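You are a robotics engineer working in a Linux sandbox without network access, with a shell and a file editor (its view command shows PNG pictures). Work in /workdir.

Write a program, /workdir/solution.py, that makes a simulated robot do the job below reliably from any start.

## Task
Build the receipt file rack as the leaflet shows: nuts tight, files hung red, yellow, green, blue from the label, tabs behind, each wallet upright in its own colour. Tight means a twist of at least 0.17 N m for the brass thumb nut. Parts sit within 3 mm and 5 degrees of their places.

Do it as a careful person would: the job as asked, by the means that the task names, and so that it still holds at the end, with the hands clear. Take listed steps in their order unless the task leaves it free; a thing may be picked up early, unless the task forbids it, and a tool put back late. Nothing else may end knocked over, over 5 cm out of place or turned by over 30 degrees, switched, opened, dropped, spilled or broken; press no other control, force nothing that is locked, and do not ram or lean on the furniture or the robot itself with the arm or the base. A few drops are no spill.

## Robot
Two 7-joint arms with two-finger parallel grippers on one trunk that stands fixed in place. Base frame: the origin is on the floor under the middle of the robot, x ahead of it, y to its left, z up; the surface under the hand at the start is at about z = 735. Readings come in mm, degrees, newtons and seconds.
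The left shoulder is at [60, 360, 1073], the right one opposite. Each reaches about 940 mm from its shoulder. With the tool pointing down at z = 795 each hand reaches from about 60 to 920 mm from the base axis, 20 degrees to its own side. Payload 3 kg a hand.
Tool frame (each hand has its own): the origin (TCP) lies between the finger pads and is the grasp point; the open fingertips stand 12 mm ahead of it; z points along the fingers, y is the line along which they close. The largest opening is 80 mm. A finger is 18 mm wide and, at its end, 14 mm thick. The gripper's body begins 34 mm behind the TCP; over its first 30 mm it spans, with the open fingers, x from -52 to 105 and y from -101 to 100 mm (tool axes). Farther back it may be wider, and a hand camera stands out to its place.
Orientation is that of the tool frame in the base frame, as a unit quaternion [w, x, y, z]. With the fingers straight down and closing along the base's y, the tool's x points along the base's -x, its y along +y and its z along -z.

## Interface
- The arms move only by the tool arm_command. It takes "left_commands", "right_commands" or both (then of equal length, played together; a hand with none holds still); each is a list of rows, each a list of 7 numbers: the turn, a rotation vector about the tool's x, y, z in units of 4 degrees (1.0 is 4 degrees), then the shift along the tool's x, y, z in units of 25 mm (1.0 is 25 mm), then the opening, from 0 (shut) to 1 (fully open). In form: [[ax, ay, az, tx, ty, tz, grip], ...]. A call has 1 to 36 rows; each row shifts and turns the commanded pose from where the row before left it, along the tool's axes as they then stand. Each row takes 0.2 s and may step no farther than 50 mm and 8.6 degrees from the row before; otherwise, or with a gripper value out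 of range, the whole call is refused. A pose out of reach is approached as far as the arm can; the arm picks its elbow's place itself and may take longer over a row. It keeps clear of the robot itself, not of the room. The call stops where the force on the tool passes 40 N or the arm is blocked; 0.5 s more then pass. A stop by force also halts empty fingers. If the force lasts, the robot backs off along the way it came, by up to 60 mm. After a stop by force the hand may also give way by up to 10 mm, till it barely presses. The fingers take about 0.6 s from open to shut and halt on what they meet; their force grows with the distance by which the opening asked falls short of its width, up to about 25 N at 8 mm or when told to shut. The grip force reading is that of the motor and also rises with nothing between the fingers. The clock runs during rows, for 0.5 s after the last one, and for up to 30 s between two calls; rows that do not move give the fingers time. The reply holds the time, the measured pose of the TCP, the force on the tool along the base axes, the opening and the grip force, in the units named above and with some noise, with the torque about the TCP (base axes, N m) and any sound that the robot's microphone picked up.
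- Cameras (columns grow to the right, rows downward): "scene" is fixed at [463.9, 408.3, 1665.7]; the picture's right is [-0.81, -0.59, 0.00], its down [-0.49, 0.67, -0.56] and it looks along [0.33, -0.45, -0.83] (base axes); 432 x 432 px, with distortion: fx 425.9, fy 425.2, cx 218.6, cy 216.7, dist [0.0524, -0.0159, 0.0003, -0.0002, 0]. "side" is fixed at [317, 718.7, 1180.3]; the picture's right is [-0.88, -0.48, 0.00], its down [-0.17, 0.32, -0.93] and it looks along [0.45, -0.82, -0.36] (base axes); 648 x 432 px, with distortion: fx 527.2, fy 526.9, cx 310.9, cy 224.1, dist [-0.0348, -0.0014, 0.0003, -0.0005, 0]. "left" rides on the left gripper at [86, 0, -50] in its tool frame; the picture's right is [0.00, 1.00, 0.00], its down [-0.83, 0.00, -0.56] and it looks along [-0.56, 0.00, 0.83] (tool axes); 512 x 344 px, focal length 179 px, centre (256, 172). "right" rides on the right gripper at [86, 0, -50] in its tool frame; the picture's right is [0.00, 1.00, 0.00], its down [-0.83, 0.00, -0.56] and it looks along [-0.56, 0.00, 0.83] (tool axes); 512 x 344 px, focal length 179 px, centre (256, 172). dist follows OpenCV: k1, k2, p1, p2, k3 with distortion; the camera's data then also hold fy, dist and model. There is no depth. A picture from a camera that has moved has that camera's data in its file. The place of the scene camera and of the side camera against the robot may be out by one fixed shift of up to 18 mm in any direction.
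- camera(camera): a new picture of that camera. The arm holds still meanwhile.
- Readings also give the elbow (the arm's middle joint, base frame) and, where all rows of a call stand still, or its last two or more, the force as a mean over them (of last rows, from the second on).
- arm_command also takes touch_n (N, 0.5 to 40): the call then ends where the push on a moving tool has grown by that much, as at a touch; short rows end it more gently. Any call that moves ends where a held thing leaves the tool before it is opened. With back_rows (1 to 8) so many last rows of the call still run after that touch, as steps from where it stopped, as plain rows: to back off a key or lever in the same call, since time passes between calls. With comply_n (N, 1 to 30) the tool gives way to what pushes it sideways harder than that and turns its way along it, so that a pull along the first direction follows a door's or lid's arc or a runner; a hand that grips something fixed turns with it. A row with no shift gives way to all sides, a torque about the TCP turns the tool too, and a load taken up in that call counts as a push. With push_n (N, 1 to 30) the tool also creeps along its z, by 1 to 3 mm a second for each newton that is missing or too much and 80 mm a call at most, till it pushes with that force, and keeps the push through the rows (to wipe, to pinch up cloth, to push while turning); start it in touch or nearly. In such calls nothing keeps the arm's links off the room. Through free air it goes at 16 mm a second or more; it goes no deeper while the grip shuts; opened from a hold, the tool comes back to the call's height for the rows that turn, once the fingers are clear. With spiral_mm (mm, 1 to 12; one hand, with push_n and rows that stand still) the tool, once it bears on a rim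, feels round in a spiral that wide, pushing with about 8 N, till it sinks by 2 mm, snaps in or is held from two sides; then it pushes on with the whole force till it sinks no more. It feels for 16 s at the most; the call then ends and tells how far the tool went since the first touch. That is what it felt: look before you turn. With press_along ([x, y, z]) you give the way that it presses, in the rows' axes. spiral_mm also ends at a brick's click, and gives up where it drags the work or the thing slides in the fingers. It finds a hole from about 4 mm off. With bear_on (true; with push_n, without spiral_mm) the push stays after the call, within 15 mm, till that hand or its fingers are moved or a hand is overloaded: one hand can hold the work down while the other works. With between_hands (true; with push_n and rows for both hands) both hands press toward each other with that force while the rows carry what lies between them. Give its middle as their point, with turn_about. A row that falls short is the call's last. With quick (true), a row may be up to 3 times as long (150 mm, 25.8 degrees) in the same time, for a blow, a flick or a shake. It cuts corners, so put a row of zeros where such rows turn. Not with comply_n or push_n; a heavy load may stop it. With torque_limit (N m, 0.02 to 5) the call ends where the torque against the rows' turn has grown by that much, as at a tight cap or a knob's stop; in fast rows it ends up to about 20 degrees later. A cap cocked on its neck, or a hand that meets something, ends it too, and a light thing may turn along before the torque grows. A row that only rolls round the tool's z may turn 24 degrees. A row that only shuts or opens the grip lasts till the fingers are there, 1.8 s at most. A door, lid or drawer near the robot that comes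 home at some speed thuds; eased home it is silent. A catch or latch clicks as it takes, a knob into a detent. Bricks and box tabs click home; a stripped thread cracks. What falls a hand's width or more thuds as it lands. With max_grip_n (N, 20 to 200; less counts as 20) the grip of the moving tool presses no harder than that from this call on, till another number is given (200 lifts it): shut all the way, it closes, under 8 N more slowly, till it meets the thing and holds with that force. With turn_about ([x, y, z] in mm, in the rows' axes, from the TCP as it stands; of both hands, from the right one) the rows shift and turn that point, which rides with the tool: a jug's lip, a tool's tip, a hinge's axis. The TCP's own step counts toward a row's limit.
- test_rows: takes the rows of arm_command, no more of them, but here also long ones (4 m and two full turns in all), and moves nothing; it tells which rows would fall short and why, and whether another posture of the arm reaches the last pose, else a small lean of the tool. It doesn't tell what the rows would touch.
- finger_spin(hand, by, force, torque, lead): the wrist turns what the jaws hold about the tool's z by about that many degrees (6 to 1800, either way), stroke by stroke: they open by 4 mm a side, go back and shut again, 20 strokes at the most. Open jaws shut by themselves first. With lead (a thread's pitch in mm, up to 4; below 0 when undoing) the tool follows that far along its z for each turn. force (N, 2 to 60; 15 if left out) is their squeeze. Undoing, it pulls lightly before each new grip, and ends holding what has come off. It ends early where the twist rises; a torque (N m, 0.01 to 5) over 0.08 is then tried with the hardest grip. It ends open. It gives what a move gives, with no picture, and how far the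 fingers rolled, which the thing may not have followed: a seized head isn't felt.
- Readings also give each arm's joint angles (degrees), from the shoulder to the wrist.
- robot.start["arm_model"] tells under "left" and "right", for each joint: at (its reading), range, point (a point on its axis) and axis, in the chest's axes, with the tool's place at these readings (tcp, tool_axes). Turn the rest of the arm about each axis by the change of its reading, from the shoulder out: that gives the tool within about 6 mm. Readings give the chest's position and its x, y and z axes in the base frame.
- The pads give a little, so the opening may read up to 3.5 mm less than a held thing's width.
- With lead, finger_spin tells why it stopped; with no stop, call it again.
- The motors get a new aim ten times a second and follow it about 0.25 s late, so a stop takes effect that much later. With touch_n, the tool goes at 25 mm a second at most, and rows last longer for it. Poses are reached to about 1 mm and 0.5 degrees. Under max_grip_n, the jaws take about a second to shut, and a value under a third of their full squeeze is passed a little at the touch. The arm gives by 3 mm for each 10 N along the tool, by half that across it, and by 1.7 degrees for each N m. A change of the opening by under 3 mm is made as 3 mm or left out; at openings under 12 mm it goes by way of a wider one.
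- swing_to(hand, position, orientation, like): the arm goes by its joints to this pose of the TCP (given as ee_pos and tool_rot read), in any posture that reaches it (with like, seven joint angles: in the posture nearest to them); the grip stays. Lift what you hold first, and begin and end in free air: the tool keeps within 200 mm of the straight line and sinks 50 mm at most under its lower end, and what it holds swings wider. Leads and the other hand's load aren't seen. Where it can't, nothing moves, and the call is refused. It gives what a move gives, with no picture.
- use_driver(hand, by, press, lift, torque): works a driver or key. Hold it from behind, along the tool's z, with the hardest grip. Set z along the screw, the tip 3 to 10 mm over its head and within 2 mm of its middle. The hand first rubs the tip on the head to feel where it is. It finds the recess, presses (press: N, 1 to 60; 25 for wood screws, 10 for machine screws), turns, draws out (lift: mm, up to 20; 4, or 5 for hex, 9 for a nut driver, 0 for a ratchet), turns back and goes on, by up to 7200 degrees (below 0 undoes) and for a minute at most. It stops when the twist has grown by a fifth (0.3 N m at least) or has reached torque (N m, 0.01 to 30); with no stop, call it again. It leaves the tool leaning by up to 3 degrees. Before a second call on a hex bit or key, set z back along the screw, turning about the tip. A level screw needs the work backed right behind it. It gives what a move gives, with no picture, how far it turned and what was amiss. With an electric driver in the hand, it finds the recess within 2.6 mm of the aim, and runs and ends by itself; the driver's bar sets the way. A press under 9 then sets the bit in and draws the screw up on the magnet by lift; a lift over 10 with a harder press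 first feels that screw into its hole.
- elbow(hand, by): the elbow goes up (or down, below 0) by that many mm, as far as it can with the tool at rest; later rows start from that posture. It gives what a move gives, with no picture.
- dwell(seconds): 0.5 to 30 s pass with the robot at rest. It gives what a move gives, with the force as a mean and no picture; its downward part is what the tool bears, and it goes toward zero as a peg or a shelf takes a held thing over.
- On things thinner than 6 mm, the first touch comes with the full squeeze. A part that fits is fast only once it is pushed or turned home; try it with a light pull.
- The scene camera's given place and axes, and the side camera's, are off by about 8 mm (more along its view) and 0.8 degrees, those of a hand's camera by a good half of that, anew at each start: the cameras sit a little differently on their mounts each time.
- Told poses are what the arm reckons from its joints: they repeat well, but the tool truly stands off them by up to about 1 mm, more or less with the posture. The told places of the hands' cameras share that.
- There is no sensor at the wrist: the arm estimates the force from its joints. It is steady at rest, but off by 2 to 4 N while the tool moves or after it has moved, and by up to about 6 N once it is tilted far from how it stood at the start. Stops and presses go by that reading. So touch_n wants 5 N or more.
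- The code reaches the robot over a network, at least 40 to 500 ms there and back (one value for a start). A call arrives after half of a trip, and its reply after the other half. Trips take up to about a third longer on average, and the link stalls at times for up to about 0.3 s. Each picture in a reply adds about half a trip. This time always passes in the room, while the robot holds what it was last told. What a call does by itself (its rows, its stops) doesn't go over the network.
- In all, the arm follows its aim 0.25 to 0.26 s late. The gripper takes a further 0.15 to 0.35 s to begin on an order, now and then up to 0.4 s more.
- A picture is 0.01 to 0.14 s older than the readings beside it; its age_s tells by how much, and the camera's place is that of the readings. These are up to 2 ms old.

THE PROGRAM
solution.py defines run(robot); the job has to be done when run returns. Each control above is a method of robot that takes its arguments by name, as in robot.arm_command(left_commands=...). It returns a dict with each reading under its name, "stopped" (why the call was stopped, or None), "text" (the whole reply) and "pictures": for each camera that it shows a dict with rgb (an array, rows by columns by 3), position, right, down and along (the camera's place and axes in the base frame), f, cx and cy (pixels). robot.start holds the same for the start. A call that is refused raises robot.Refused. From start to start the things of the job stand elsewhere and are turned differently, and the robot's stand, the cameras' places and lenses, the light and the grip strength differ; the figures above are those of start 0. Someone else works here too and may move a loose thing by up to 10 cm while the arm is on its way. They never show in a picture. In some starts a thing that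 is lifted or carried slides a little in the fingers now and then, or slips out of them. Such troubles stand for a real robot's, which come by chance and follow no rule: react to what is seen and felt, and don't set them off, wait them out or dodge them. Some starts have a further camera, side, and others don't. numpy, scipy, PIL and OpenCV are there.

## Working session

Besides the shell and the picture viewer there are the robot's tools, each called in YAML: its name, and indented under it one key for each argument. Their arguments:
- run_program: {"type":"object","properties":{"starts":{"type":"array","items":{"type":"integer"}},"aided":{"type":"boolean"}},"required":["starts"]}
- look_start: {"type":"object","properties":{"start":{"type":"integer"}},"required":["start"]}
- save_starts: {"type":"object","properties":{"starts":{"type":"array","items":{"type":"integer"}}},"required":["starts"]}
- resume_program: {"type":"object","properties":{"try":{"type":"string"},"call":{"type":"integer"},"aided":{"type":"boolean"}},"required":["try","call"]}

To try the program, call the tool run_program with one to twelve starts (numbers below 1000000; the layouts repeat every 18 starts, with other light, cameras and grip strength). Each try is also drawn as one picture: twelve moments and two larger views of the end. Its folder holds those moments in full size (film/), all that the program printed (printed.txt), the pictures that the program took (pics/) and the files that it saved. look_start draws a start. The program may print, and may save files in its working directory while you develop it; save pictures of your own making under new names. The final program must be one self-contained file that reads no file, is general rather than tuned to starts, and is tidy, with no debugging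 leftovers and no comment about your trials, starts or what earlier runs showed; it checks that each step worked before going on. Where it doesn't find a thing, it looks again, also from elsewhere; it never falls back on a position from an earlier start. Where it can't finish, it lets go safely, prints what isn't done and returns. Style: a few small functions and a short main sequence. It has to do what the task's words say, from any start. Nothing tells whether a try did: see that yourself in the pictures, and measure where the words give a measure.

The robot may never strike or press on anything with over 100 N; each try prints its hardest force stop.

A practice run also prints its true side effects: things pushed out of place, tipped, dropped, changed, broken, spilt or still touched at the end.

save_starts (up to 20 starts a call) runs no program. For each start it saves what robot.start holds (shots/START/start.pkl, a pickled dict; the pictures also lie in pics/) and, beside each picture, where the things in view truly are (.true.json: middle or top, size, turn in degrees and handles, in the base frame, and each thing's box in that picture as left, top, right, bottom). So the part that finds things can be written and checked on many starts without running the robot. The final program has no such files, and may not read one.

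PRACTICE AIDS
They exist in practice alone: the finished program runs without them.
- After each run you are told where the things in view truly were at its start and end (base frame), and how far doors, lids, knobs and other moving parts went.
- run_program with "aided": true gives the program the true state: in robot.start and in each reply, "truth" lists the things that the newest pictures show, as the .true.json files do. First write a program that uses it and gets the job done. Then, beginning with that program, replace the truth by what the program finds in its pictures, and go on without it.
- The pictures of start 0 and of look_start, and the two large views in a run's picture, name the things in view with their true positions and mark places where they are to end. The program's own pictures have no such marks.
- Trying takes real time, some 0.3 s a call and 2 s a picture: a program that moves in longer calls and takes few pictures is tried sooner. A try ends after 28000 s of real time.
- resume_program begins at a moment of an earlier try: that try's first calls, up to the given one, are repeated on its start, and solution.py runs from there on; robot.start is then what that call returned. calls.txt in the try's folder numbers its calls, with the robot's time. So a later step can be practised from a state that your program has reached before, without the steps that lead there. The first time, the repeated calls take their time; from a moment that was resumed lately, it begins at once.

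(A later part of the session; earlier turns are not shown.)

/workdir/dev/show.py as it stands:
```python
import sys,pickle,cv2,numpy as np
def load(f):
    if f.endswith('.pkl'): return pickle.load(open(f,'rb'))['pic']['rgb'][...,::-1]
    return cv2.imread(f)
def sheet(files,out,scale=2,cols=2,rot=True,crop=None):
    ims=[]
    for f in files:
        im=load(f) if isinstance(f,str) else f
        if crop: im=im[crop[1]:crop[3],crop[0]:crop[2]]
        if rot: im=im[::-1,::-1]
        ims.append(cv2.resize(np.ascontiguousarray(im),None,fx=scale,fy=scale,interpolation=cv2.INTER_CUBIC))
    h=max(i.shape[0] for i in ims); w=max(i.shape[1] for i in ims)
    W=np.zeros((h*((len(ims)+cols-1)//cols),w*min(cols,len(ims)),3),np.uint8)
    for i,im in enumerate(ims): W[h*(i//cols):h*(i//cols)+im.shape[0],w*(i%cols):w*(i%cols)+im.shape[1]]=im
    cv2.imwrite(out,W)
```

View /workdir/runs/004_start0/film.png

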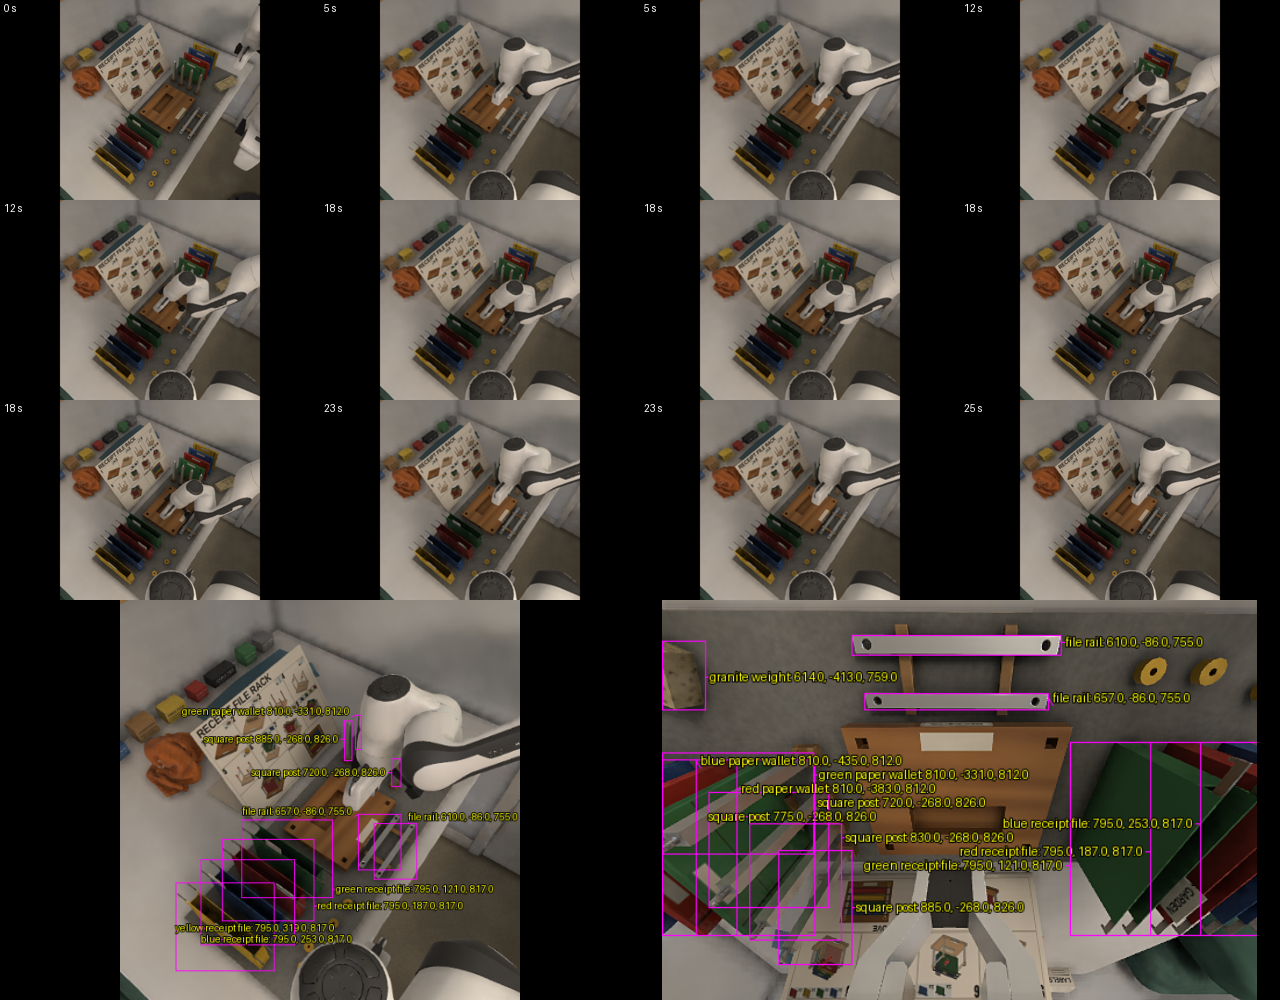

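View /workdir/v/b.png

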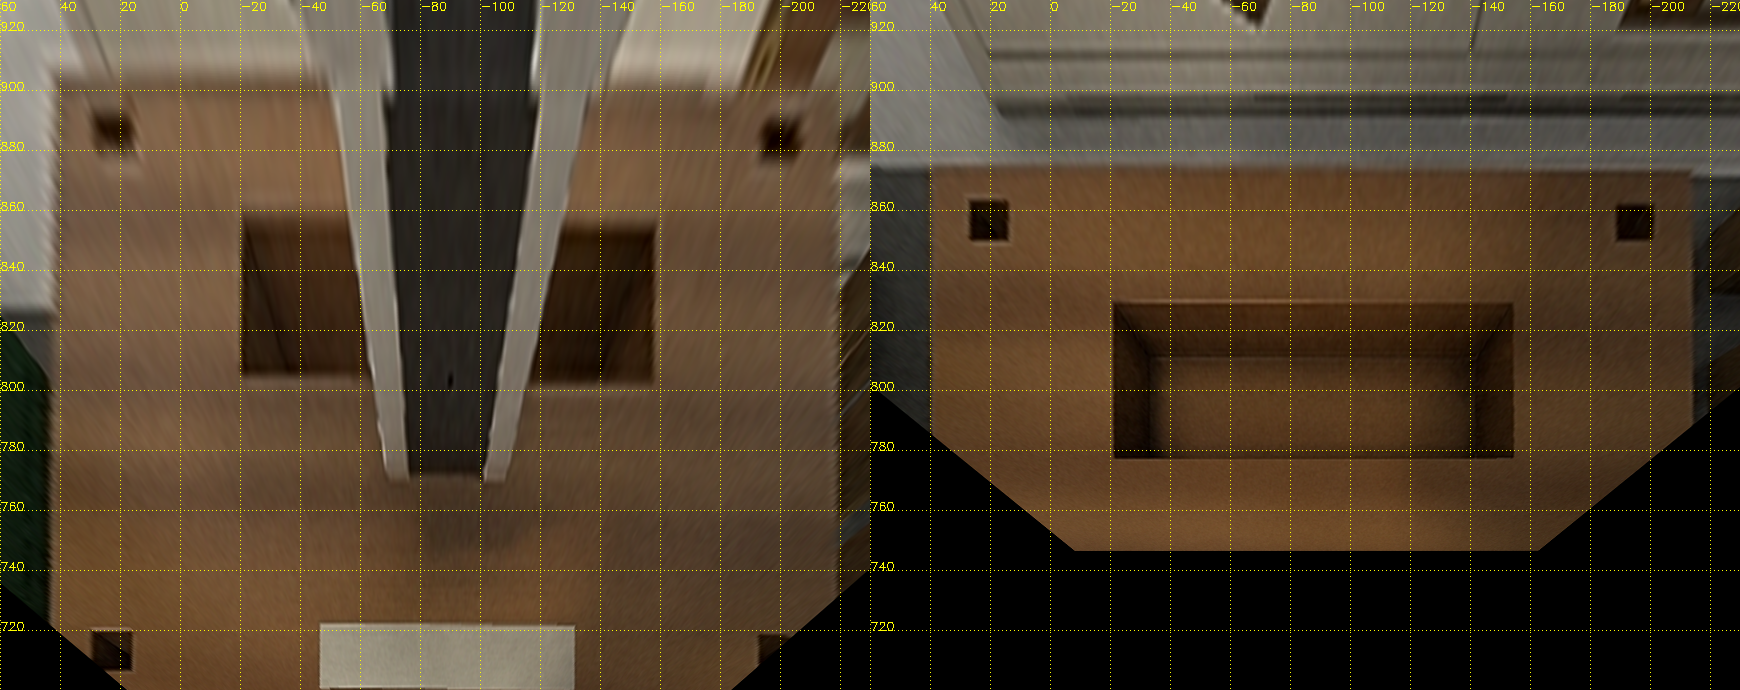

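```bash
cd /workdir; python3 -c "
import pickle,numpy as np,glob
from scipy.spatial.transform import Rotation as Rot
np.set_printoptions(precision=2,suppress=True)
def off(pic,p,R):
    C=np.stack([pic['right'],pic['down'],pic['along']],1)
    N=np.array([[0,1,0],[-.8276,0,-.5613],[-.5613,0,.8276]]).T
    return R.T@(pic['position']-p), Rot.from_matrix(N.T@R.T@C).as_rotvec(degrees=True)
for s in range(6):
    d=pickle.load(open(f'shots/{s}/start.pkl','rb'))
    for h in ('left','right'):
        q=d[h+'_tool_rot'];R=Rot.from_quat(q[1:]+q[:1]).as_matrix()
        print(s,h,q,*off(d['pictures'][h],d[h+'_ee_pos'],R))
for f in sorted(glob.glob('runs/002_start0/a*.pkl')):
    d=pickle.load(open(f,'rb')); print(*off(d['pic'],d['p'],d['R']))
import sys;sys.path.insert(0,'dev')
from show import *
ims=[]
for s in range(9):
    d=pickle.load(open(f'shots/{s}/start.pkl','rb'))
    ims+=[d['pictures'][h]['rgb'][...,::-1] for h in ('left','right')]
sheet(ims[:16],'v/a.png',.9,4)
"
```

```text
0 left [0.0, 0.0, 1.0, 0.0] [ 85.5   0.5 -51.1] [-0.03 -0.03 -0.12]
0 right [0.0, 0.0, 1.0, 0.0] [ 85.9   0.6 -51.7] [-0.   -0.02 -0.09]
1 left [0.0, 0.0, 1.0, 0.0] [ 86.8  -0.1 -51. ] [-0.17 -0.    0.01]
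1 right [0.0, 0.0, 1.0, 0.0] [ 86.7  -0.1 -51.2] [-0.16  0.01 -0.01]
2 left [0.0, 0.0, 1.0, 0.0] [ 86.7  -0.7 -51.4] [-0.12  0.04 -0.  ]
2 right [0.001, 0.001, 1.0, 0.0] [ 86.1   -0.47 -51.77] [-0.08  0.05 -0.04]
3 left [0.0, 0.0, 1.0, 0.0] [ 85.5   0.2 -51. ] [-0.05  0.02 -0.05]
3 right [0.0, 0.0, 1.0, 0.0] [ 85.6   0.3 -51.5] [-0.03  0.05 -0.08]
4 left [0.001, 0.0, 1.0, 0.0] [ 85.9    0.6  -51.27] [-0.1  -0.    0.04]
4 right [0.0, 0.0, 1.0, 0.0] [ 86.3   0.4 -51.7] [-0.1   0.02  0.04]
5 left [0.0, 0.0, 1.0, 0.0] [ 86.9  -0.4 -51.2] [-0.1   0.07 -0.06]
5 right [-0.001, 0.0, 1.0, -0.001] [ 86.5   -0.6  -51.73] [-0.13  0.07 -0.02]
[ 86.22   0.38 -50.52] [-0.09  0.01 -0.12]
[ 85.23   0.66 -51.94] [-0.01  0.02 -0.12]
[ 86.41   1.29 -51.13] [0.   0.14 0.12]
[ 84.51  -0.36 -51.04] [ 0.11 -0.22 -0.14]
[ 86.09   0.26 -51.23] [ 0.07 -0.06 -0.17]
[ 85.71   0.66 -51.55] [ 0.08 -0.02 -0.18]
[ 85.69   0.34 -51.64] [ 0.14  0.03 -0.06]
[ 85.91   0.5  -51.16] [-0.02 -0.16 -0.07]
[ 86.     0.7  -50.33] [-0.09 -0.01 -0.09]
[ 85.9    0.28 -51.02] [-0.02 -0.06 -0.09]
```

View /workdir/v/a.png

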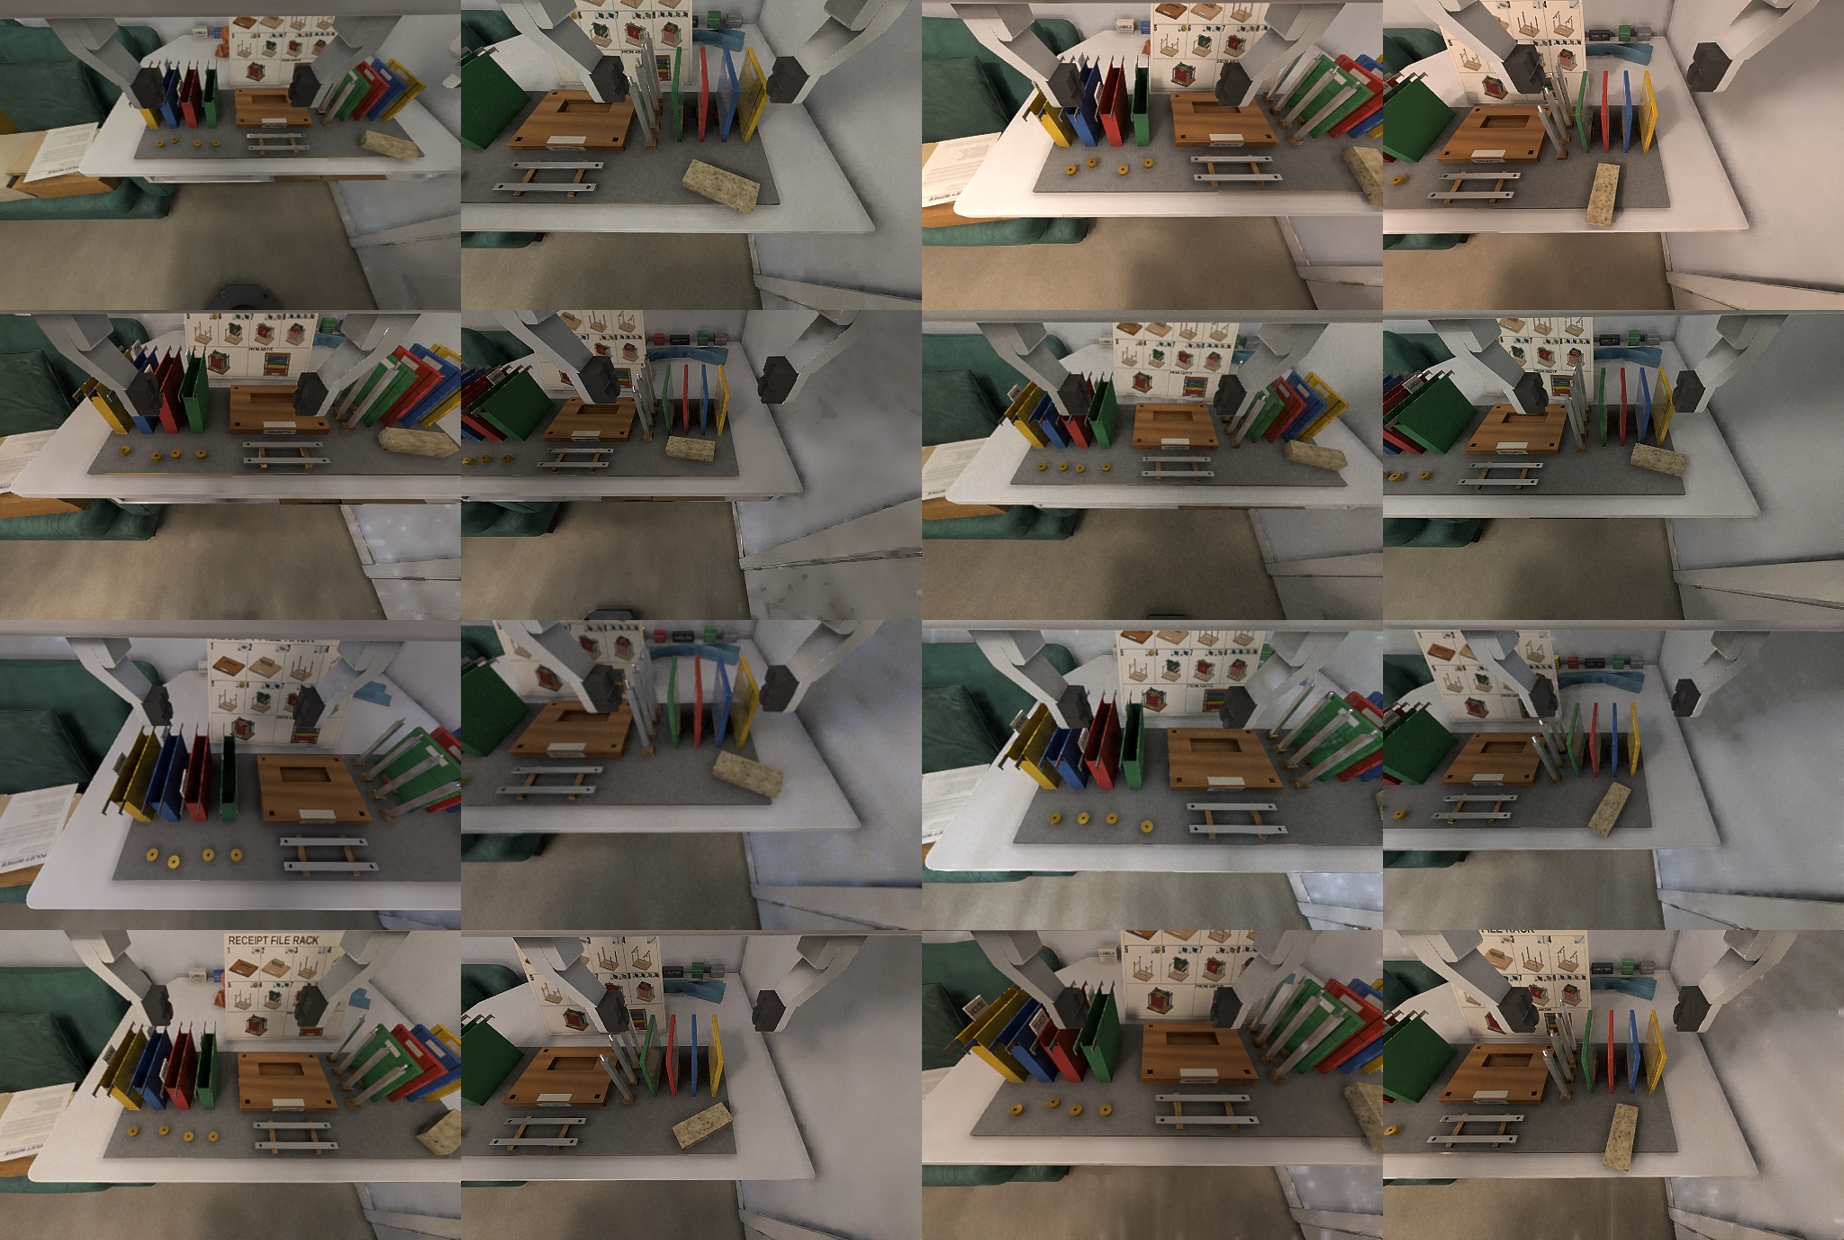

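```bash
cd /workdir; cat > dev/base0.py <<'E'
import numpy as np, cv2, pickle, os
from scipy.spatial.transform import Rotation as Rot
np.set_printoptions(precision=2,suppress=True,linewidth=200)
def down(yaw=0., pitch=0., roll=0.):
    """tool down; yaw about base z; pitch>0 tips the fingers forward (away from the camera side)"""
    return (Rot.from_euler('z',yaw,degrees=True)*Rot.from_euler('y',-pitch,degrees=True)*Rot.from_euler('x',roll,degrees=True)).as_matrix()@np.diag([-1.,1,-1])

class Arm:
    def __init__(s,robot,hand):
        s.r=robot; s.h=hand; s.read(robot.start); s.grip=min(1,s.width/80); s.ap,s.aR=s.p,s.R
    def read(s,rep):
        s.rep=rep
        s.p=np.array(rep[s.h+'_ee_pos'],float); q=rep[s.h+'_tool_rot']
        s.R=Rot.from_quat([q[1],q[2],q[3],q[0]]).as_matrix()
        s.width=rep[s.h+'_gripper_width']; s.f=np.array(rep[s.h+'_wrist_force']); s.tq=np.array(rep[s.h+'_ft_torque'])
        return rep
    def rows(s,p,R,step=35.,turn=7.,grip=None):
        p0=s.ap; R0=s.aR
        rv=Rot.from_matrix(R0.T@R).as_rotvec(); d=np.array(p,float)-p0
        n=int(max(1,np.ceil(np.linalg.norm(d)/step),np.ceil(np.degrees(np.linalg.norm(rv))/turn)))
        out=[]
        for i in range(n):
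            Ri=R0@Rot.from_rotvec(rv*i/n).as_matrix()
            out.append([*map(float,np.degrees(rv)/n/4),*map(float,Ri.T@d/n/25),float(s.grip if grip is None else grip)])
        s.ap,s.aR=np.array(p,float),R
        return out
    def send(s,rows,**k):
        for i in range(0,len(rows),36):
            rep=s.read(s.r.arm_command(**{s.h+'_commands':rows[i:i+36]},**k))
            if rep['stopped']:
                s.ap,s.aR=s.p,s.R; break
        return rep
    def go(s,p,R=None,step=35.,quiet=False,**k):
        R=s.aR if R is None else R
        rep=s.send(s.rows(p,R,step=step),**k)
        if not quiet or rep['stopped']: print(s.h[0],'go',np.round(p,1),'err',np.round(s.p-p,1),'rot',np.round(Rot.from_matrix(s.R@R.T).as_rotvec(degrees=True),2),'f',s.f,'w',s.width,rep['stopped'] or '')
        return rep
    def look(s,name,cam=None):
        cam=cam or s.h
        rep=s.read(s.r.camera(camera=cam))
        pic=rep['pictures'][cam]
        pickle.dump(dict(pic=pic,p=s.p,R=s.R,rep={k:v for k,v in rep.items() if k!='pictures'}),open(name+'.pkl','wb'))
        return pic
E
cat dev/base0.py > solution.py; cat >> solution.py <<'E'
def run(robot):
    L=Arm(robot,'left'); A=Arm(robot,'right')
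    L.go([500,350,1050],down())
    for p,R in (([700,-86,950],down()),([879,-150,930],down(0,45))):
        A.go(p,R)
        o=[]
        for i in range(4): A.read(robot.dwell(seconds=.5)); o.append(A.p-p)
        print(*o)
        for ax in range(3):
            o=[]
            for d in [.3]*4+[-.3]*4:
                q=A.ap.copy(); q[ax]+=d; A.go(q,quiet=True); o.append(round(A.p[ax]-p[ax],1))
            print(ax,*o)
    A.go([600,-200,1000],down())
    # photograph hands
    A.go([600,-60,1000],down(0))
    L.go([600,110,1040],down(-90,50)); L.look('h0')
    A.grip=0.; A.go([600,-60,1000],down(0)); A.go([600,-60,1000],down(0)); L.look('h1'); A.look('f0')
    A.go([600,-60,1000],down(-90)); L.look('h2')
    A.grip=1.; A.go([600,-60,1000]); A.go([600,-60,1000]); L.look('h3')
    L.go([600,250,1040],down(-90,50));
    A.go([600,-200,1000],down())
    L.go([600,60,1000],down(0))
    A.go([600,-110,1040],down(90,50)); A.look('h4')
    L.grip=0.; L.go([600,60,1000]); L.go([600,60,1000]); A.look('h5')
E
```

```text
(no output)
```

run_program:
  starts: [0]

```text
start 0: the program crashed; ended at 73 s after 63 calls; force stops 0; side effects: none; picture: runs/005_start0/film.png
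truly, at the start (base frame, mm): granite weight middle [614.0, -413.0, 759.0], turned -114.0 degrees; square post middle [720.0, -268.0, 826.0], turned -90.0 degrees; square post middle [775.0, -268.0, 826.0], turned -90.0 degrees; square post middle [830.0, -268.0, 826.0], turned -90.0 degrees; square post middle [885.0, -268.0, 826.0], turned -90.0 degrees; file rail middle [610.0, -86.0, 755.0], turned -90.0 degrees; file rail middle [657.0, -86.0, 755.0], turned -90.0 degrees; red receipt file middle [795.0, 187.0, 817.0], turned 0.0 degrees; red paper wallet middle [810.0, -383.0, 812.0], turned 0.0 degrees; yellow receipt file middle [795.0, 319.0, 817.0], turned 0.0 degrees; yellow paper wallet middle [810.0, -487.0, 812.0], turned 0.0 degrees; green receipt file middle [795.0, 121.0, 817.0], turned 0.0 degrees; green paper wallet middle [810.0, -331.0, 812.0], turned 0.0 degrees; blue receipt file middle [795.0, 253.0, 817.0], turned 0.0 degrees; blue paper wallet middle [810.0, -435.0, 812.0], turned 0.0 degrees; brass thumb nut middle [630.0, 279.0, 751.0], turned -90.0 degrees
truly, at the end (base frame, mm): granite weight middle [614.0, -413.0, 759.0], turned -114.0 degrees; square post middle [720.0, -268.0, 826.0], turned -90.0 degrees; square post middle [775.0, -268.0, 826.0], turned -90.0 degrees; square post middle [830.0, -268.0, 826.0], turned -90.0 degrees; square post middle [885.0, -268.0, 826.0], turned -90.0 degrees; file rail middle [610.0, -86.0, 755.0], turned -90.0 degrees; file rail middle [657.0, -86.0, 755.0], turned -90.0 degrees; red receipt file middle [795.0, 187.0, 817.0], turned 0.0 degrees; red paper wallet middle [810.0, -383.0, 812.0], turned 0.0 degrees; yellow receipt file middle [795.0, 319.0, 817.0], turned 0.0 degrees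; yellow paper wallet middle [810.0, -487.0, 812.0], turned 0.0 degrees; green receipt file middle [795.0, 121.0, 817.0], turned 0.0 degrees; green paper wallet middle [810.0, -331.0, 812.0], turned 0.0 degrees; blue receipt file middle [795.0, 253.0, 817.0], turned 0.0 degrees; blue paper wallet middle [810.0, -435.0, 812.0], turned 0.0 degrees; brass thumb nut middle [630.0, 279.0, 751.0], turned -90.0 degrees
l go [ 500  350 1050] err [-0.4  0.2  0.7] rot [-0.11  0.   -0.11] f [ 0.  -1.2  0.2] w 80.1 
r go [700 -86 950] err [-0.3 -0.1 -0.1] rot [-0.23  0.11  0.  ] f [0.2 0.1 0.1] w 80.1 
[-0.6  0.  -0.1] [-0.6 -0.1  0. ] [-0.6 -0.1  0. ] [-0.5 -0.1  0. ]
0 -0.6 0.2 0.8 0.8 0.8 0.8 0.1 -0.4
1 -0.1 0.3 0.6 1.2 1.2 0.9 0.4 -0.1
2 -0.1 1.0 0.9 1.0 1.0 1.0 -0.2 -0.1
r go [ 879 -150  930] err [-0.4 -0.2  0.1] rot [ 0.19  0.23 -0.17] f [-2.1  3.1  0.7] w 80.1 
[-0.5  0.   0.3] [-0.5  0.   0.3] [-0.5  0.   0.3] [-0.5  0.   0.3]
0 -0.5 0.3 0.9 0.8 0.8 0.8 0.2 -0.3
1 0.1 0.1 1.6 1.6 1.6 0.7 1.0 1.0
2 -0.1 0.8 0.8 0.8 0.8 0.8 0.8 0.1
r go [ 600 -200 1000] err [-0.6 -0.1 -0.3] rot [ 0.   -0.34  0.23] f [1.7 0.4 0.2] w 80.1 
r go [ 600  -60 1000] err [-0.7 -0.1 -0.2] rot [-0.23  0.    0.23] f [ 0.4 -0.2 -0.3] w 80.1 
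l go [ 600  110 1040] err [ 0.6 -0.4  0.1] rot [ 0.02 -0.11 -0.04] f [0.9 0.3 1.6] w 80.1 
Traceback (most recent call last):
  File "solution.py", line 60, in run
    L.go([600,110,1040],down(-90,50)); L.look('h0')
                                       ~~~~~~^^^^^^
  File "solution.py", line 40, in look
    rep=s.read(s.r.camera(camera=cam))
  File "solution.py", line 13, in read
    s.p=np.array(rep[s.h+'_ee_pos'],float); q=rep[s.h+'_tool_rot']
                 ~~~^^^^^^^^^^^^^^^
KeyError: 'left_ee_pos'
```

```bash
cd /workdir; sed -i 's/rep=s.read(s.r.camera(camera=cam))/rep=s.r.camera(camera=cam)/' dev/base0.py
cat dev/base0.py > solution.py; cat >> solution.py <<'E'
def run(robot):
    L=Arm(robot,'left'); A=Arm(robot,'right')
    L.go([500,350,1050],down())
    # photograph hands
    A.go([600,-60,1000],down(0))
    L.go([600,110,1040],down(-90,50)); L.look('h0')
    A.grip=0.; A.go([600,-60,1000],down(0)); A.go([600,-60,1000],down(0)); L.look('h1'); A.look('f0')
    L.go([600,160,1040],down(-90,50))
    A.go([600,-60,1000],down(90)); L.look('h2')
    A.grip=1.; A.go([600,-60,1000]); A.go([600,-60,1000]); L.look('h3')
    L.go([600,250,1040],down(-90,50));
    A.go([600,-200,1000],down())
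    L.go([600,60,1000],down(0))
    A.go([600,-110,1040],down(90,50)); A.look('h4')
    L.grip=0.; L.go([600,60,1000]); L.go([600,60,1000]); A.look('h5')
    print(robot.camera(camera='left').keys())
E
```

```text
(no output)
```

run_program:
  starts: [0]

```text
start 0: the program ran to its end; ended at 37 s after 23 calls; force stops 0; side effects: none; picture: runs/006_start0/film.png
truly, at the start (base frame, mm): granite weight middle [614.0, -413.0, 759.0], turned -114.0 degrees; square post middle [720.0, -268.0, 826.0], turned -90.0 degrees; square post middle [775.0, -268.0, 826.0], turned -90.0 degrees; square post middle [830.0, -268.0, 826.0], turned -90.0 degrees; square post middle [885.0, -268.0, 826.0], turned -90.0 degrees; file rail middle [610.0, -86.0, 755.0], turned -90.0 degrees; file rail middle [657.0, -86.0, 755.0], turned -90.0 degrees; red receipt file middle [795.0, 187.0, 817.0], turned 0.0 degrees; red paper wallet middle [810.0, -383.0, 812.0], turned 0.0 degrees; yellow receipt file middle [795.0, 319.0, 817.0], turned 0.0 degrees; yellow paper wallet middle [810.0, -487.0, 812.0], turned 0.0 degrees; green receipt file middle [795.0, 121.0, 817.0], turned 0.0 degrees; green paper wallet middle [810.0, -331.0, 812.0], turned 0.0 degrees; blue receipt file middle [795.0, 253.0, 817.0], turned 0.0 degrees; blue paper wallet middle [810.0, -435.0, 812.0], turned 0.0 degrees; brass thumb nut middle [630.0, 279.0, 751.0], turned -90.0 degrees
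truly, at the end (base frame, mm): granite weight middle [614.0, -413.0, 759.0], turned -114.0 degrees; square post middle [720.0, -268.0, 826.0], turned -90.0 degrees; square post middle [775.0, -268.0, 826.0], turned -90.0 degrees; square post middle [830.0, -268.0, 826.0], turned -90.0 degrees; square post middle [885.0, -268.0, 826.0], turned -90.0 degrees; file rail middle [610.0, -86.0, 755.0], turned -90.0 degrees; file rail middle [657.0, -86.0, 755.0], turned -90.0 degrees; red receipt file middle [795.0, 187.0, 817.0], turned 0.0 degrees; red paper wallet middle [810.0, -383.0, 812.0], turned 0.0 degrees; yellow receipt file middle [795.0, 319.0, 817.0], turned 0.0 degrees; yellow paper wallet middle [810.0, -487.0, 812.0], turned 0.0 degrees; green receipt file middle [795.0, 121.0, 817.0], turned 0.0 degrees; green paper wallet middle [810.0, -331.0, 812.0], turned 0.0 degrees; blue receipt file middle [795.0, 253.0, 817.0], turned 0.0 degrees; blue paper wallet middle [810.0, -435.0, 812.0], turned 0.0 degrees; brass thumb nut middle [630.0, 279.0, 751.0], turned -90.0 degrees
l go [ 500  350 1050] err [-0.2  0.   0.2] rot [-0.11  0.11 -0.11] f [ 0.  -1.6 -0.1] w 80.1 
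r go [ 600  -60 1000] err [-0.3  0.2  0.8] rot [-0.23  0.11 -0.11] f [ 0.2  0.  -0.2] w 80.1 
l go [ 600  110 1040] err [ 0.5 -0.3  0.6] rot [0.13 0.07 0.15] f [-0.7 -0.1  0.9] w 80.1 
r go [ 600  -60 1000] err [-0.3 -0.2  0.9] rot [0. 0. 0.] f [ 0.5  0.1 -0.4] w 0.0 
r go [ 600  -60 1000] err [-0.3 -0.2  0.9] rot [0. 0. 0.] f [ 0.5  0.1 -0.4] w 0.0 
l go [ 600  160 1040] err [ 0.7  0.2 -0.5] rot [0.17 0.03 0.07] f [0.4 0.4 1.7] w 80.1 
r go [ 600  -60 1000] err [-0.5  0.6  0.8] rot [-0.24 -0.08  0.16] f [-1.2  0.2  0.3] w 0.0 
r go [ 600  -60 1000] err [-0.5  0.5  0.8] rot [-0.24 -0.08  0.  ] f [-1.2  0.2  0.3] w 79.6 
r go [ 600  -60 1000] err [-0.5  0.4  0.8] rot [-0.24 -0.08  0.  ] f [-1.2  0.2  0.2] w 79.6 
l go [ 600  250 1040] err [ 0.3 -1.1 -0.4] rot [ 0.06  0.07 -0.03] f [-0.3 -0.6  1.3] w 80.1 
r go [ 600 -200 1000] err [-0.8 -0.1  0.2] rot [ 0.11 -0.11 -0.11] f [-0.8  1.   0. ] w 79.6 
l go [ 600   60 1000] err [-0.1  0.1 -0.2] rot [0.   0.   0.11] f [0.3 0.6 0.5] w 80.1 
r go [ 600 -110 1040] err [-0.8 -0.1  0.4] rot [-0.06 -0.29  0.04] f [-0.2  0.3  1.2] w 79.6 
l go [ 600   60 1000] err [-0.1  0.3 -0.2] rot [0.   0.   0.11] f [0.4 0.  0. ] w 0.0 
l go [ 600   60 1000] err [-0.1  0.3 -0.2] rot [0.   0.   0.11] f [0.1 0.  0.1] w 0.0 
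dict_keys(['stopped', 'text', 'taken', 'pictures'])
```

```bash
cd /workdir; python3 -c "
import sys;sys.path.insert(0,'dev')
from show import *
d='runs/006_start0/'
sheet([d+f'h{i}.pkl' for i in range(6)],'v/a.png',1.6)
"
```

```text
(no output)
```

View /workdir/v/a.png

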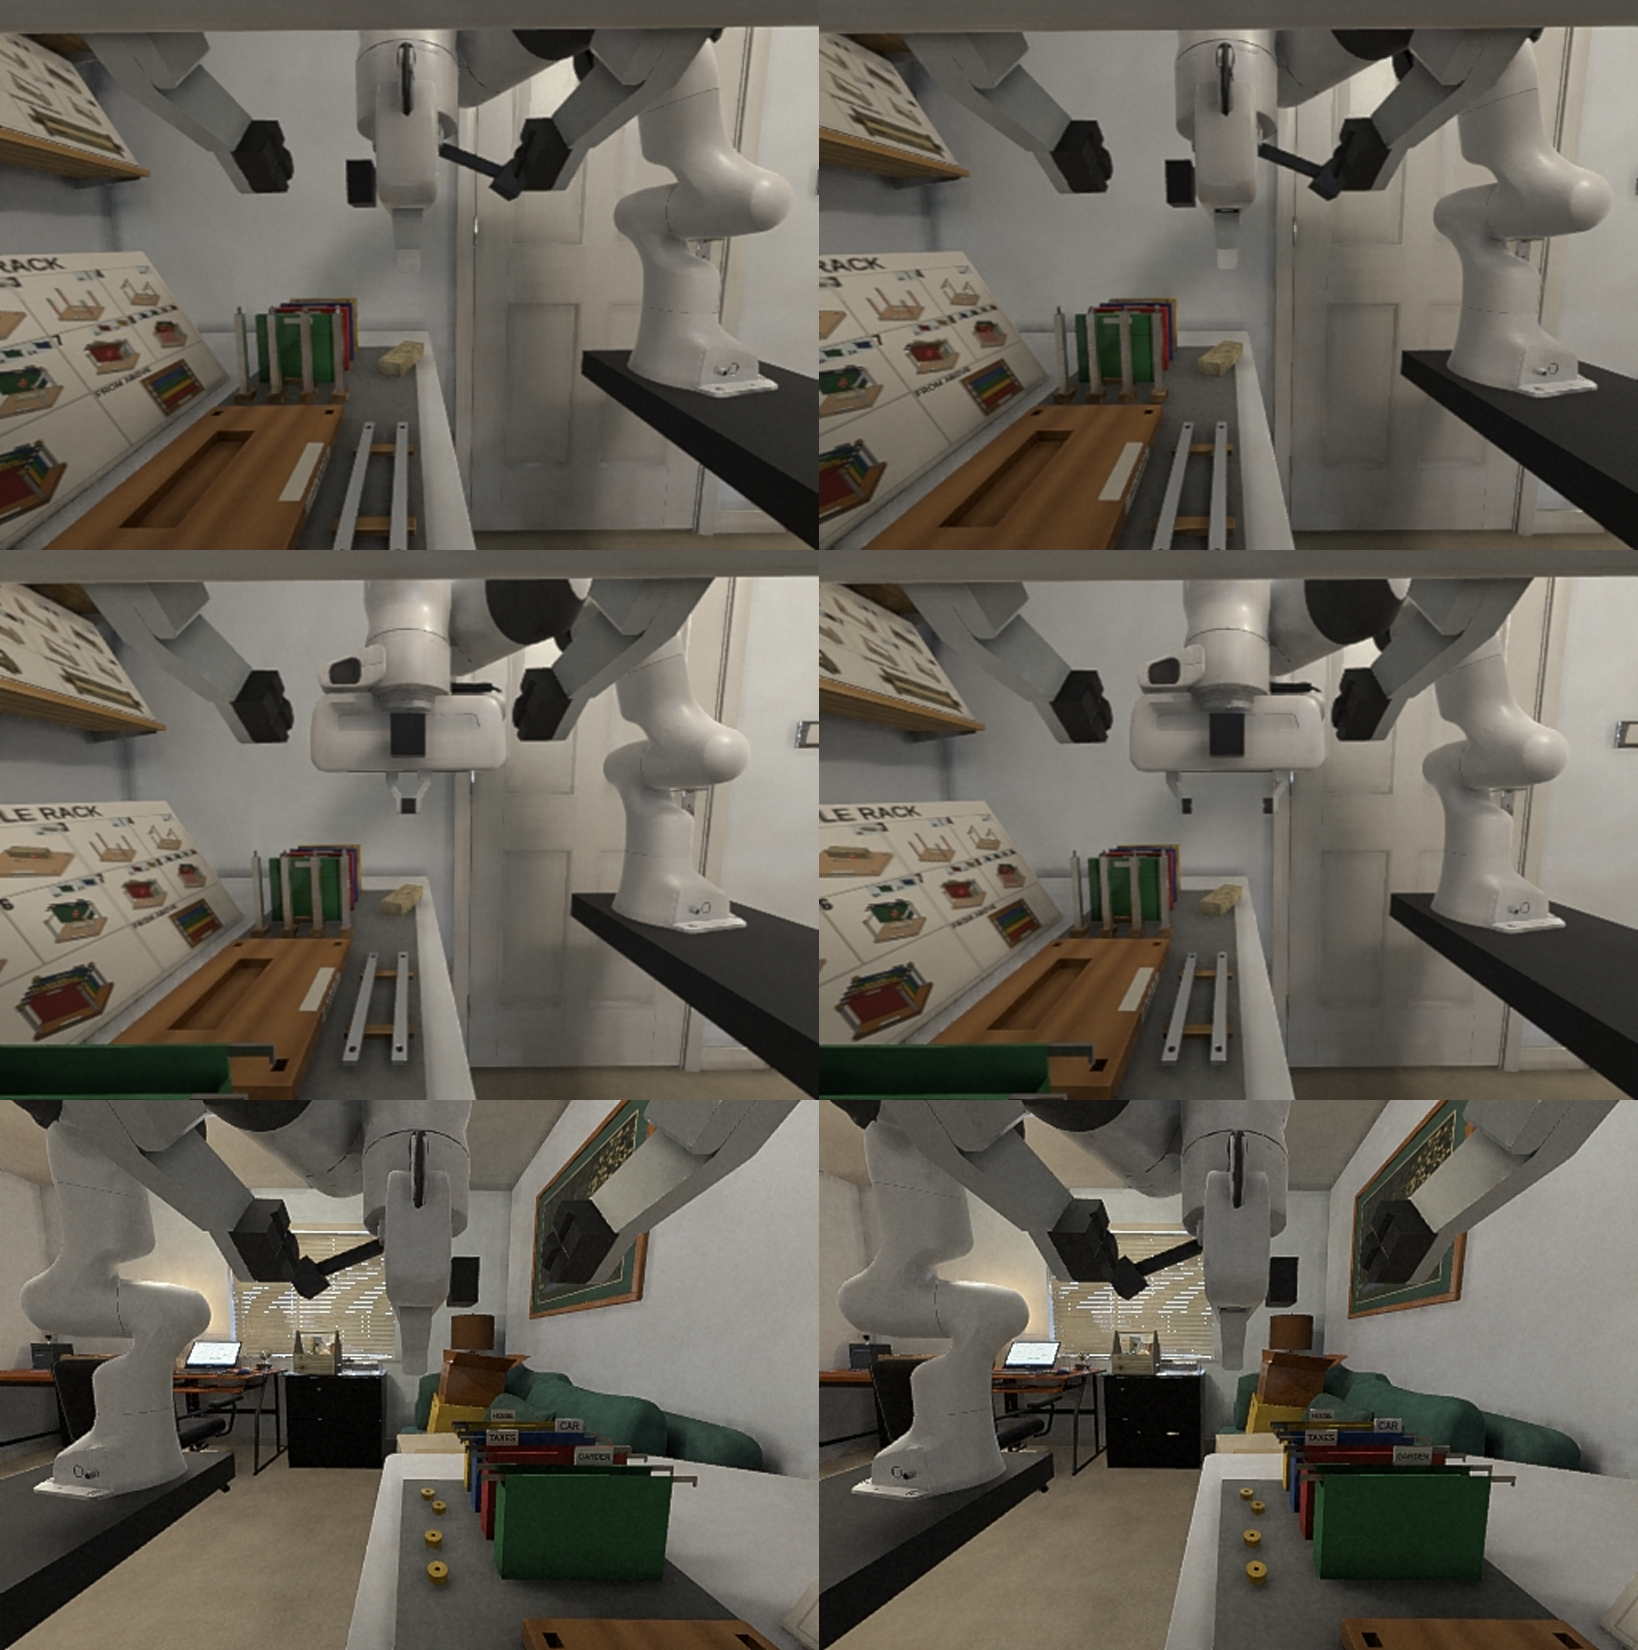

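```bash
cd /workdir; cat dev/base0.py > solution.py; cat >> solution.py <<'E'
def run(robot):
    L=Arm(robot,'left'); A=Arm(robot,'right')
    yb=[t for t in robot.start['truth'] if t['name']=='file rail'][0]['centre'][1]; xb=795
    L.go([540,300,1040],down(),quiet=True); A.go([540,-300,1040],down(),quiet=True)
    L.look('sl'); A.look('sr')
    for a,s in ((A,-1),(L,1)):
        for i,(dx,dy,z,yaw,pitch) in enumerate([(-120,50,970,0,0),(-80,90,970,-90,0),(-90,70,970,-45,-20),(-130,30,980,45,0),(-60,20,970,0,35),(-90,20,860,0,10),(-130,0,830,0,0),(-90,0,970,0,10)]):
            a.go([xb+dx,yb+s*dy,z],down(s*yaw,pitch),quiet=True); a.look(f'c{a.h[0]}{i}')
        a.go([540,s*330,1040],down(),quiet=True)
    A.go([700,yb-182,950],down(0,20)); A.look('p0')
    A.go([760,yb-182,940],down(0,30)); A.look('p1')
    A.go([760,yb-320,960],down(0,0)); A.look('p2')
    A.go([760,yb-250,960],down(90,20)); A.look('p3')
    A.go([540,-330,1040],down(),quiet=True)
    L.go([740,yb+300,970],down()); L.look('q0')
    L.go([790,yb+380,970],down(-90,10)); L.look('q1')
    L.go([790,yb+200,980],down(60,10)); L.look('q2')
E
```

```text
(no output)
```

run_program:
  starts: [0,8]
  aided: true

```text
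start 0: the program ran to its end; ended at 83 s after 53 calls; force stops 0; side effects: none; picture: runs/007_start0/film.png
truly, at the start (base frame, mm): granite weight middle [614.0, -413.0, 759.0], turned -114.0 degrees; square post middle [720.0, -268.0, 826.0], turned -90.0 degrees; square post middle [775.0, -268.0, 826.0], turned -90.0 degrees; square post middle [830.0, -268.0, 826.0], turned -90.0 degrees; square post middle [885.0, -268.0, 826.0], turned -90.0 degrees; file rail middle [610.0, -86.0, 755.0], turned -90.0 degrees; file rail middle [657.0, -86.0, 755.0], turned -90.0 degrees; red receipt file middle [795.0, 187.0, 817.0], turned 0.0 degrees; red paper wallet middle [810.0, -383.0, 812.0], turned 0.0 degrees; yellow receipt file middle [795.0, 319.0, 817.0], turned 0.0 degrees; yellow paper wallet middle [810.0, -487.0, 812.0], turned 0.0 degrees; green receipt file middle [795.0, 121.0, 817.0], turned 0.0 degrees; green paper wallet middle [810.0, -331.0, 812.0], turned 0.0 degrees; blue receipt file middle [795.0, 253.0, 817.0], turned 0.0 degrees; blue paper wallet middle [810.0, -435.0, 812.0], turned 0.0 degrees; brass thumb nut middle [630.0, 279.0, 751.0], turned -90.0 degrees
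truly, at the end (base frame, mm): granite weight middle [614.0, -413.0, 759.0], turned -114.0 degrees; square post middle [720.0, -268.0, 826.0], turned -90.0 degrees; square post middle [775.0, -268.0, 826.0], turned -90.0 degrees; square post middle [830.0, -268.0, 826.0], turned -90.0 degrees; square post middle [885.0, -268.0, 826.0], turned -90.0 degrees; file rail middle [610.0, -86.0, 755.0], turned -90.0 degrees; file rail middle [657.0, -86.0, 755.0], turned -90.0 degrees; red receipt file middle [795.0, 187.0, 817.0], turned 0.0 degrees; red paper wallet middle [810.0, -383.0, 812.0], turned 0.0 degrees; yellow receipt file middle [795.0, 319.0, 817.0], turned 0.0 degrees; yellow paper wallet middle [810.0, -487.0, 812.0], turned 0.0 degrees; green receipt file middle [795.0, 121.0, 817.0], turned 0.0 degrees; green paper wallet middle [810.0, -331.0, 812.0], turned 0.0 degrees; blue receipt file middle [795.0, 253.0, 817.0], turned 0.0 degrees; blue paper wallet middle [810.0, -435.0, 812.0], turned 0.0 degrees; brass thumb nut middle [630.0, 279.0, 751.0], turned -90.0 degrees
r go [ 700. -268.  950.] err [-0.3  0.1 -0.5] rot [ 0.04  0.19 -0.23] f [-0.9  1.6 -0.3] w 80.1 
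r go [ 760. -268.  940.] err [-0.2 -1.6  0.1] rot [ 0.17  0.2  -0.19] f [ 0.3  1.5 -0.5] w 80.1 
r go [ 760. -406.  960.] err [0.  0.  0.1] rot [ 0.11 -0.11  0.11] f [-0.7  0.2  0.8] w 80.1 
r go [ 760. -336.  960.] err [ 0.2 -0.3 -0.5] rot [ 0.19  0.01 -0.08] f [-0.5 -1.4  1.4] w 80.1 
l go [740. 214. 970.] err [ 45.   -4.6 -17.8] rot [ -4.59  -1.84 -11.14] f [-0.1 -0.4 -0.2] w 80.1 
l go [790. 294. 970.] err [ 59.7 -15.9 -21.2] rot [ -4.68  -1.96 -11.24] f [ 0.4 -0.1  1. ] w 80.1 
l go [790. 114. 980.] err [ 24.9 -11.6  -6.9] rot [ -4.91  -1.88 -11.05] f [0.5 0.3 0.2] w 80.1

start 8: the program ran to its end; ended at 73 s after 53 calls; force stops 0; side effects: none; picture: runs/007_start8/film.png
truly, at the start (base frame, mm): granite weight middle [623.0, -286.0, 759.0], turned -12.0 degrees; square post middle [720.0, -118.0, 826.0], turned -90.0 degrees; square post middle [775.0, -118.0, 826.0], turned -90.0 degrees; square post middle [830.0, -118.0, 826.0], turned -90.0 degrees; square post middle [885.0, -118.0, 826.0], turned -90.0 degrees; file rail middle [610.0, 64.0, 755.0], turned -90.0 degrees; file rail middle [657.0, 64.0, 755.0], turned -90.0 degrees; red receipt file middle [795.0, 337.0, 817.0], turned 0.0 degrees; red paper wallet middle [810.0, -233.0, 812.0], turned 0.0 degrees; yellow receipt file middle [795.0, 469.0, 817.0], turned 0.0 degrees; yellow paper wallet middle [810.0, -337.0, 812.0], turned 0.0 degrees; green receipt file middle [795.0, 271.0, 817.0], turned 0.0 degrees; green paper wallet middle [810.0, -181.0, 812.0], turned 0.0 degrees; blue receipt file middle [795.0, 403.0, 817.0], turned 0.0 degrees; blue paper wallet middle [810.0, -285.0, 812.0], turned 0.0 degrees; brass thumb nut middle [630.0, 429.0, 751.0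], turned -90.0 degrees
truly, at the end (base frame, mm): granite weight middle [623.0, -286.0, 759.0], turned -12.0 degrees; square post middle [720.0, -118.0, 826.0], turned -90.0 degrees; square post middle [775.0, -118.0, 826.0], turned -90.0 degrees; square post middle [830.0, -118.0, 826.0], turned -90.0 degrees; square post middle [885.0, -118.0, 826.0], turned -90.0 degrees; file rail middle [610.0, 64.0, 755.0], turned -90.0 degrees; file rail middle [657.0, 64.0, 755.0], turned -90.0 degrees; red receipt file middle [795.0, 337.0, 817.0], turned 0.0 degrees; red paper wallet middle [810.0, -233.0, 812.0], turned 0.0 degrees; yellow receipt file middle [795.0, 469.0, 817.0], turned 0.0 degrees; yellow paper wallet middle [810.0, -337.0, 812.0], turned 0.0 degrees; green receipt file middle [795.0, 271.0, 817.0], turned 0.0 degrees; green paper wallet middle [810.0, -181.0, 812.0], turned 0.0 degrees; blue receipt file middle [795.0, 403.0, 817.0], turned 0.0 degrees; blue paper wallet middle [810.0, -285.0, 812.0], turned 0.0 degrees; brass thumb nut middle [630.0, 429.0, 751.0], turned -90.0 degrees
r go [ 700. -118.  950.] err [10.9 -1.6 -4.4] rot [ 2.4  -0.77  5.55] f [ 1.1  2.6 -1.4] w 79.9 
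r go [ 760. -118.  940.] err [10.9  4.9 -3.5] rot [ 2.08 -0.77  5.54] f [-0.7  0.3 -1.9] w 79.9 
r go [ 760. -256.  960.] err [23.1  4.6 -9.3] rot [ 2.64 -0.92  5.74] f [ 1.3  3.1 -0.9] w 79.9 
r go [ 760. -186.  960.] err [16.6  3.3 -6.9] rot [ 2.46 -1.21  5.47] f [ 0.2  1.  -0.7] w 79.9 
l go [740. 364. 970.] err [ 0.4 -0.8 -0.7] rot [ 0.23 -0.11 -0.11] f [-0.9  1.8  0.4] w 79.9 
l go [790. 444. 970.] err [ 0.3 -0.8 -0.9] rot [ 0.1  -0.01 -0.08] f [-0.8  1.1 -3. ] w 79.9 
l go [790. 264. 980.] err [-0.1 -0.2  0.2] rot [0.17 0.02 0.14] f [ 0.4  1.3 -1.1] w 79.9
```

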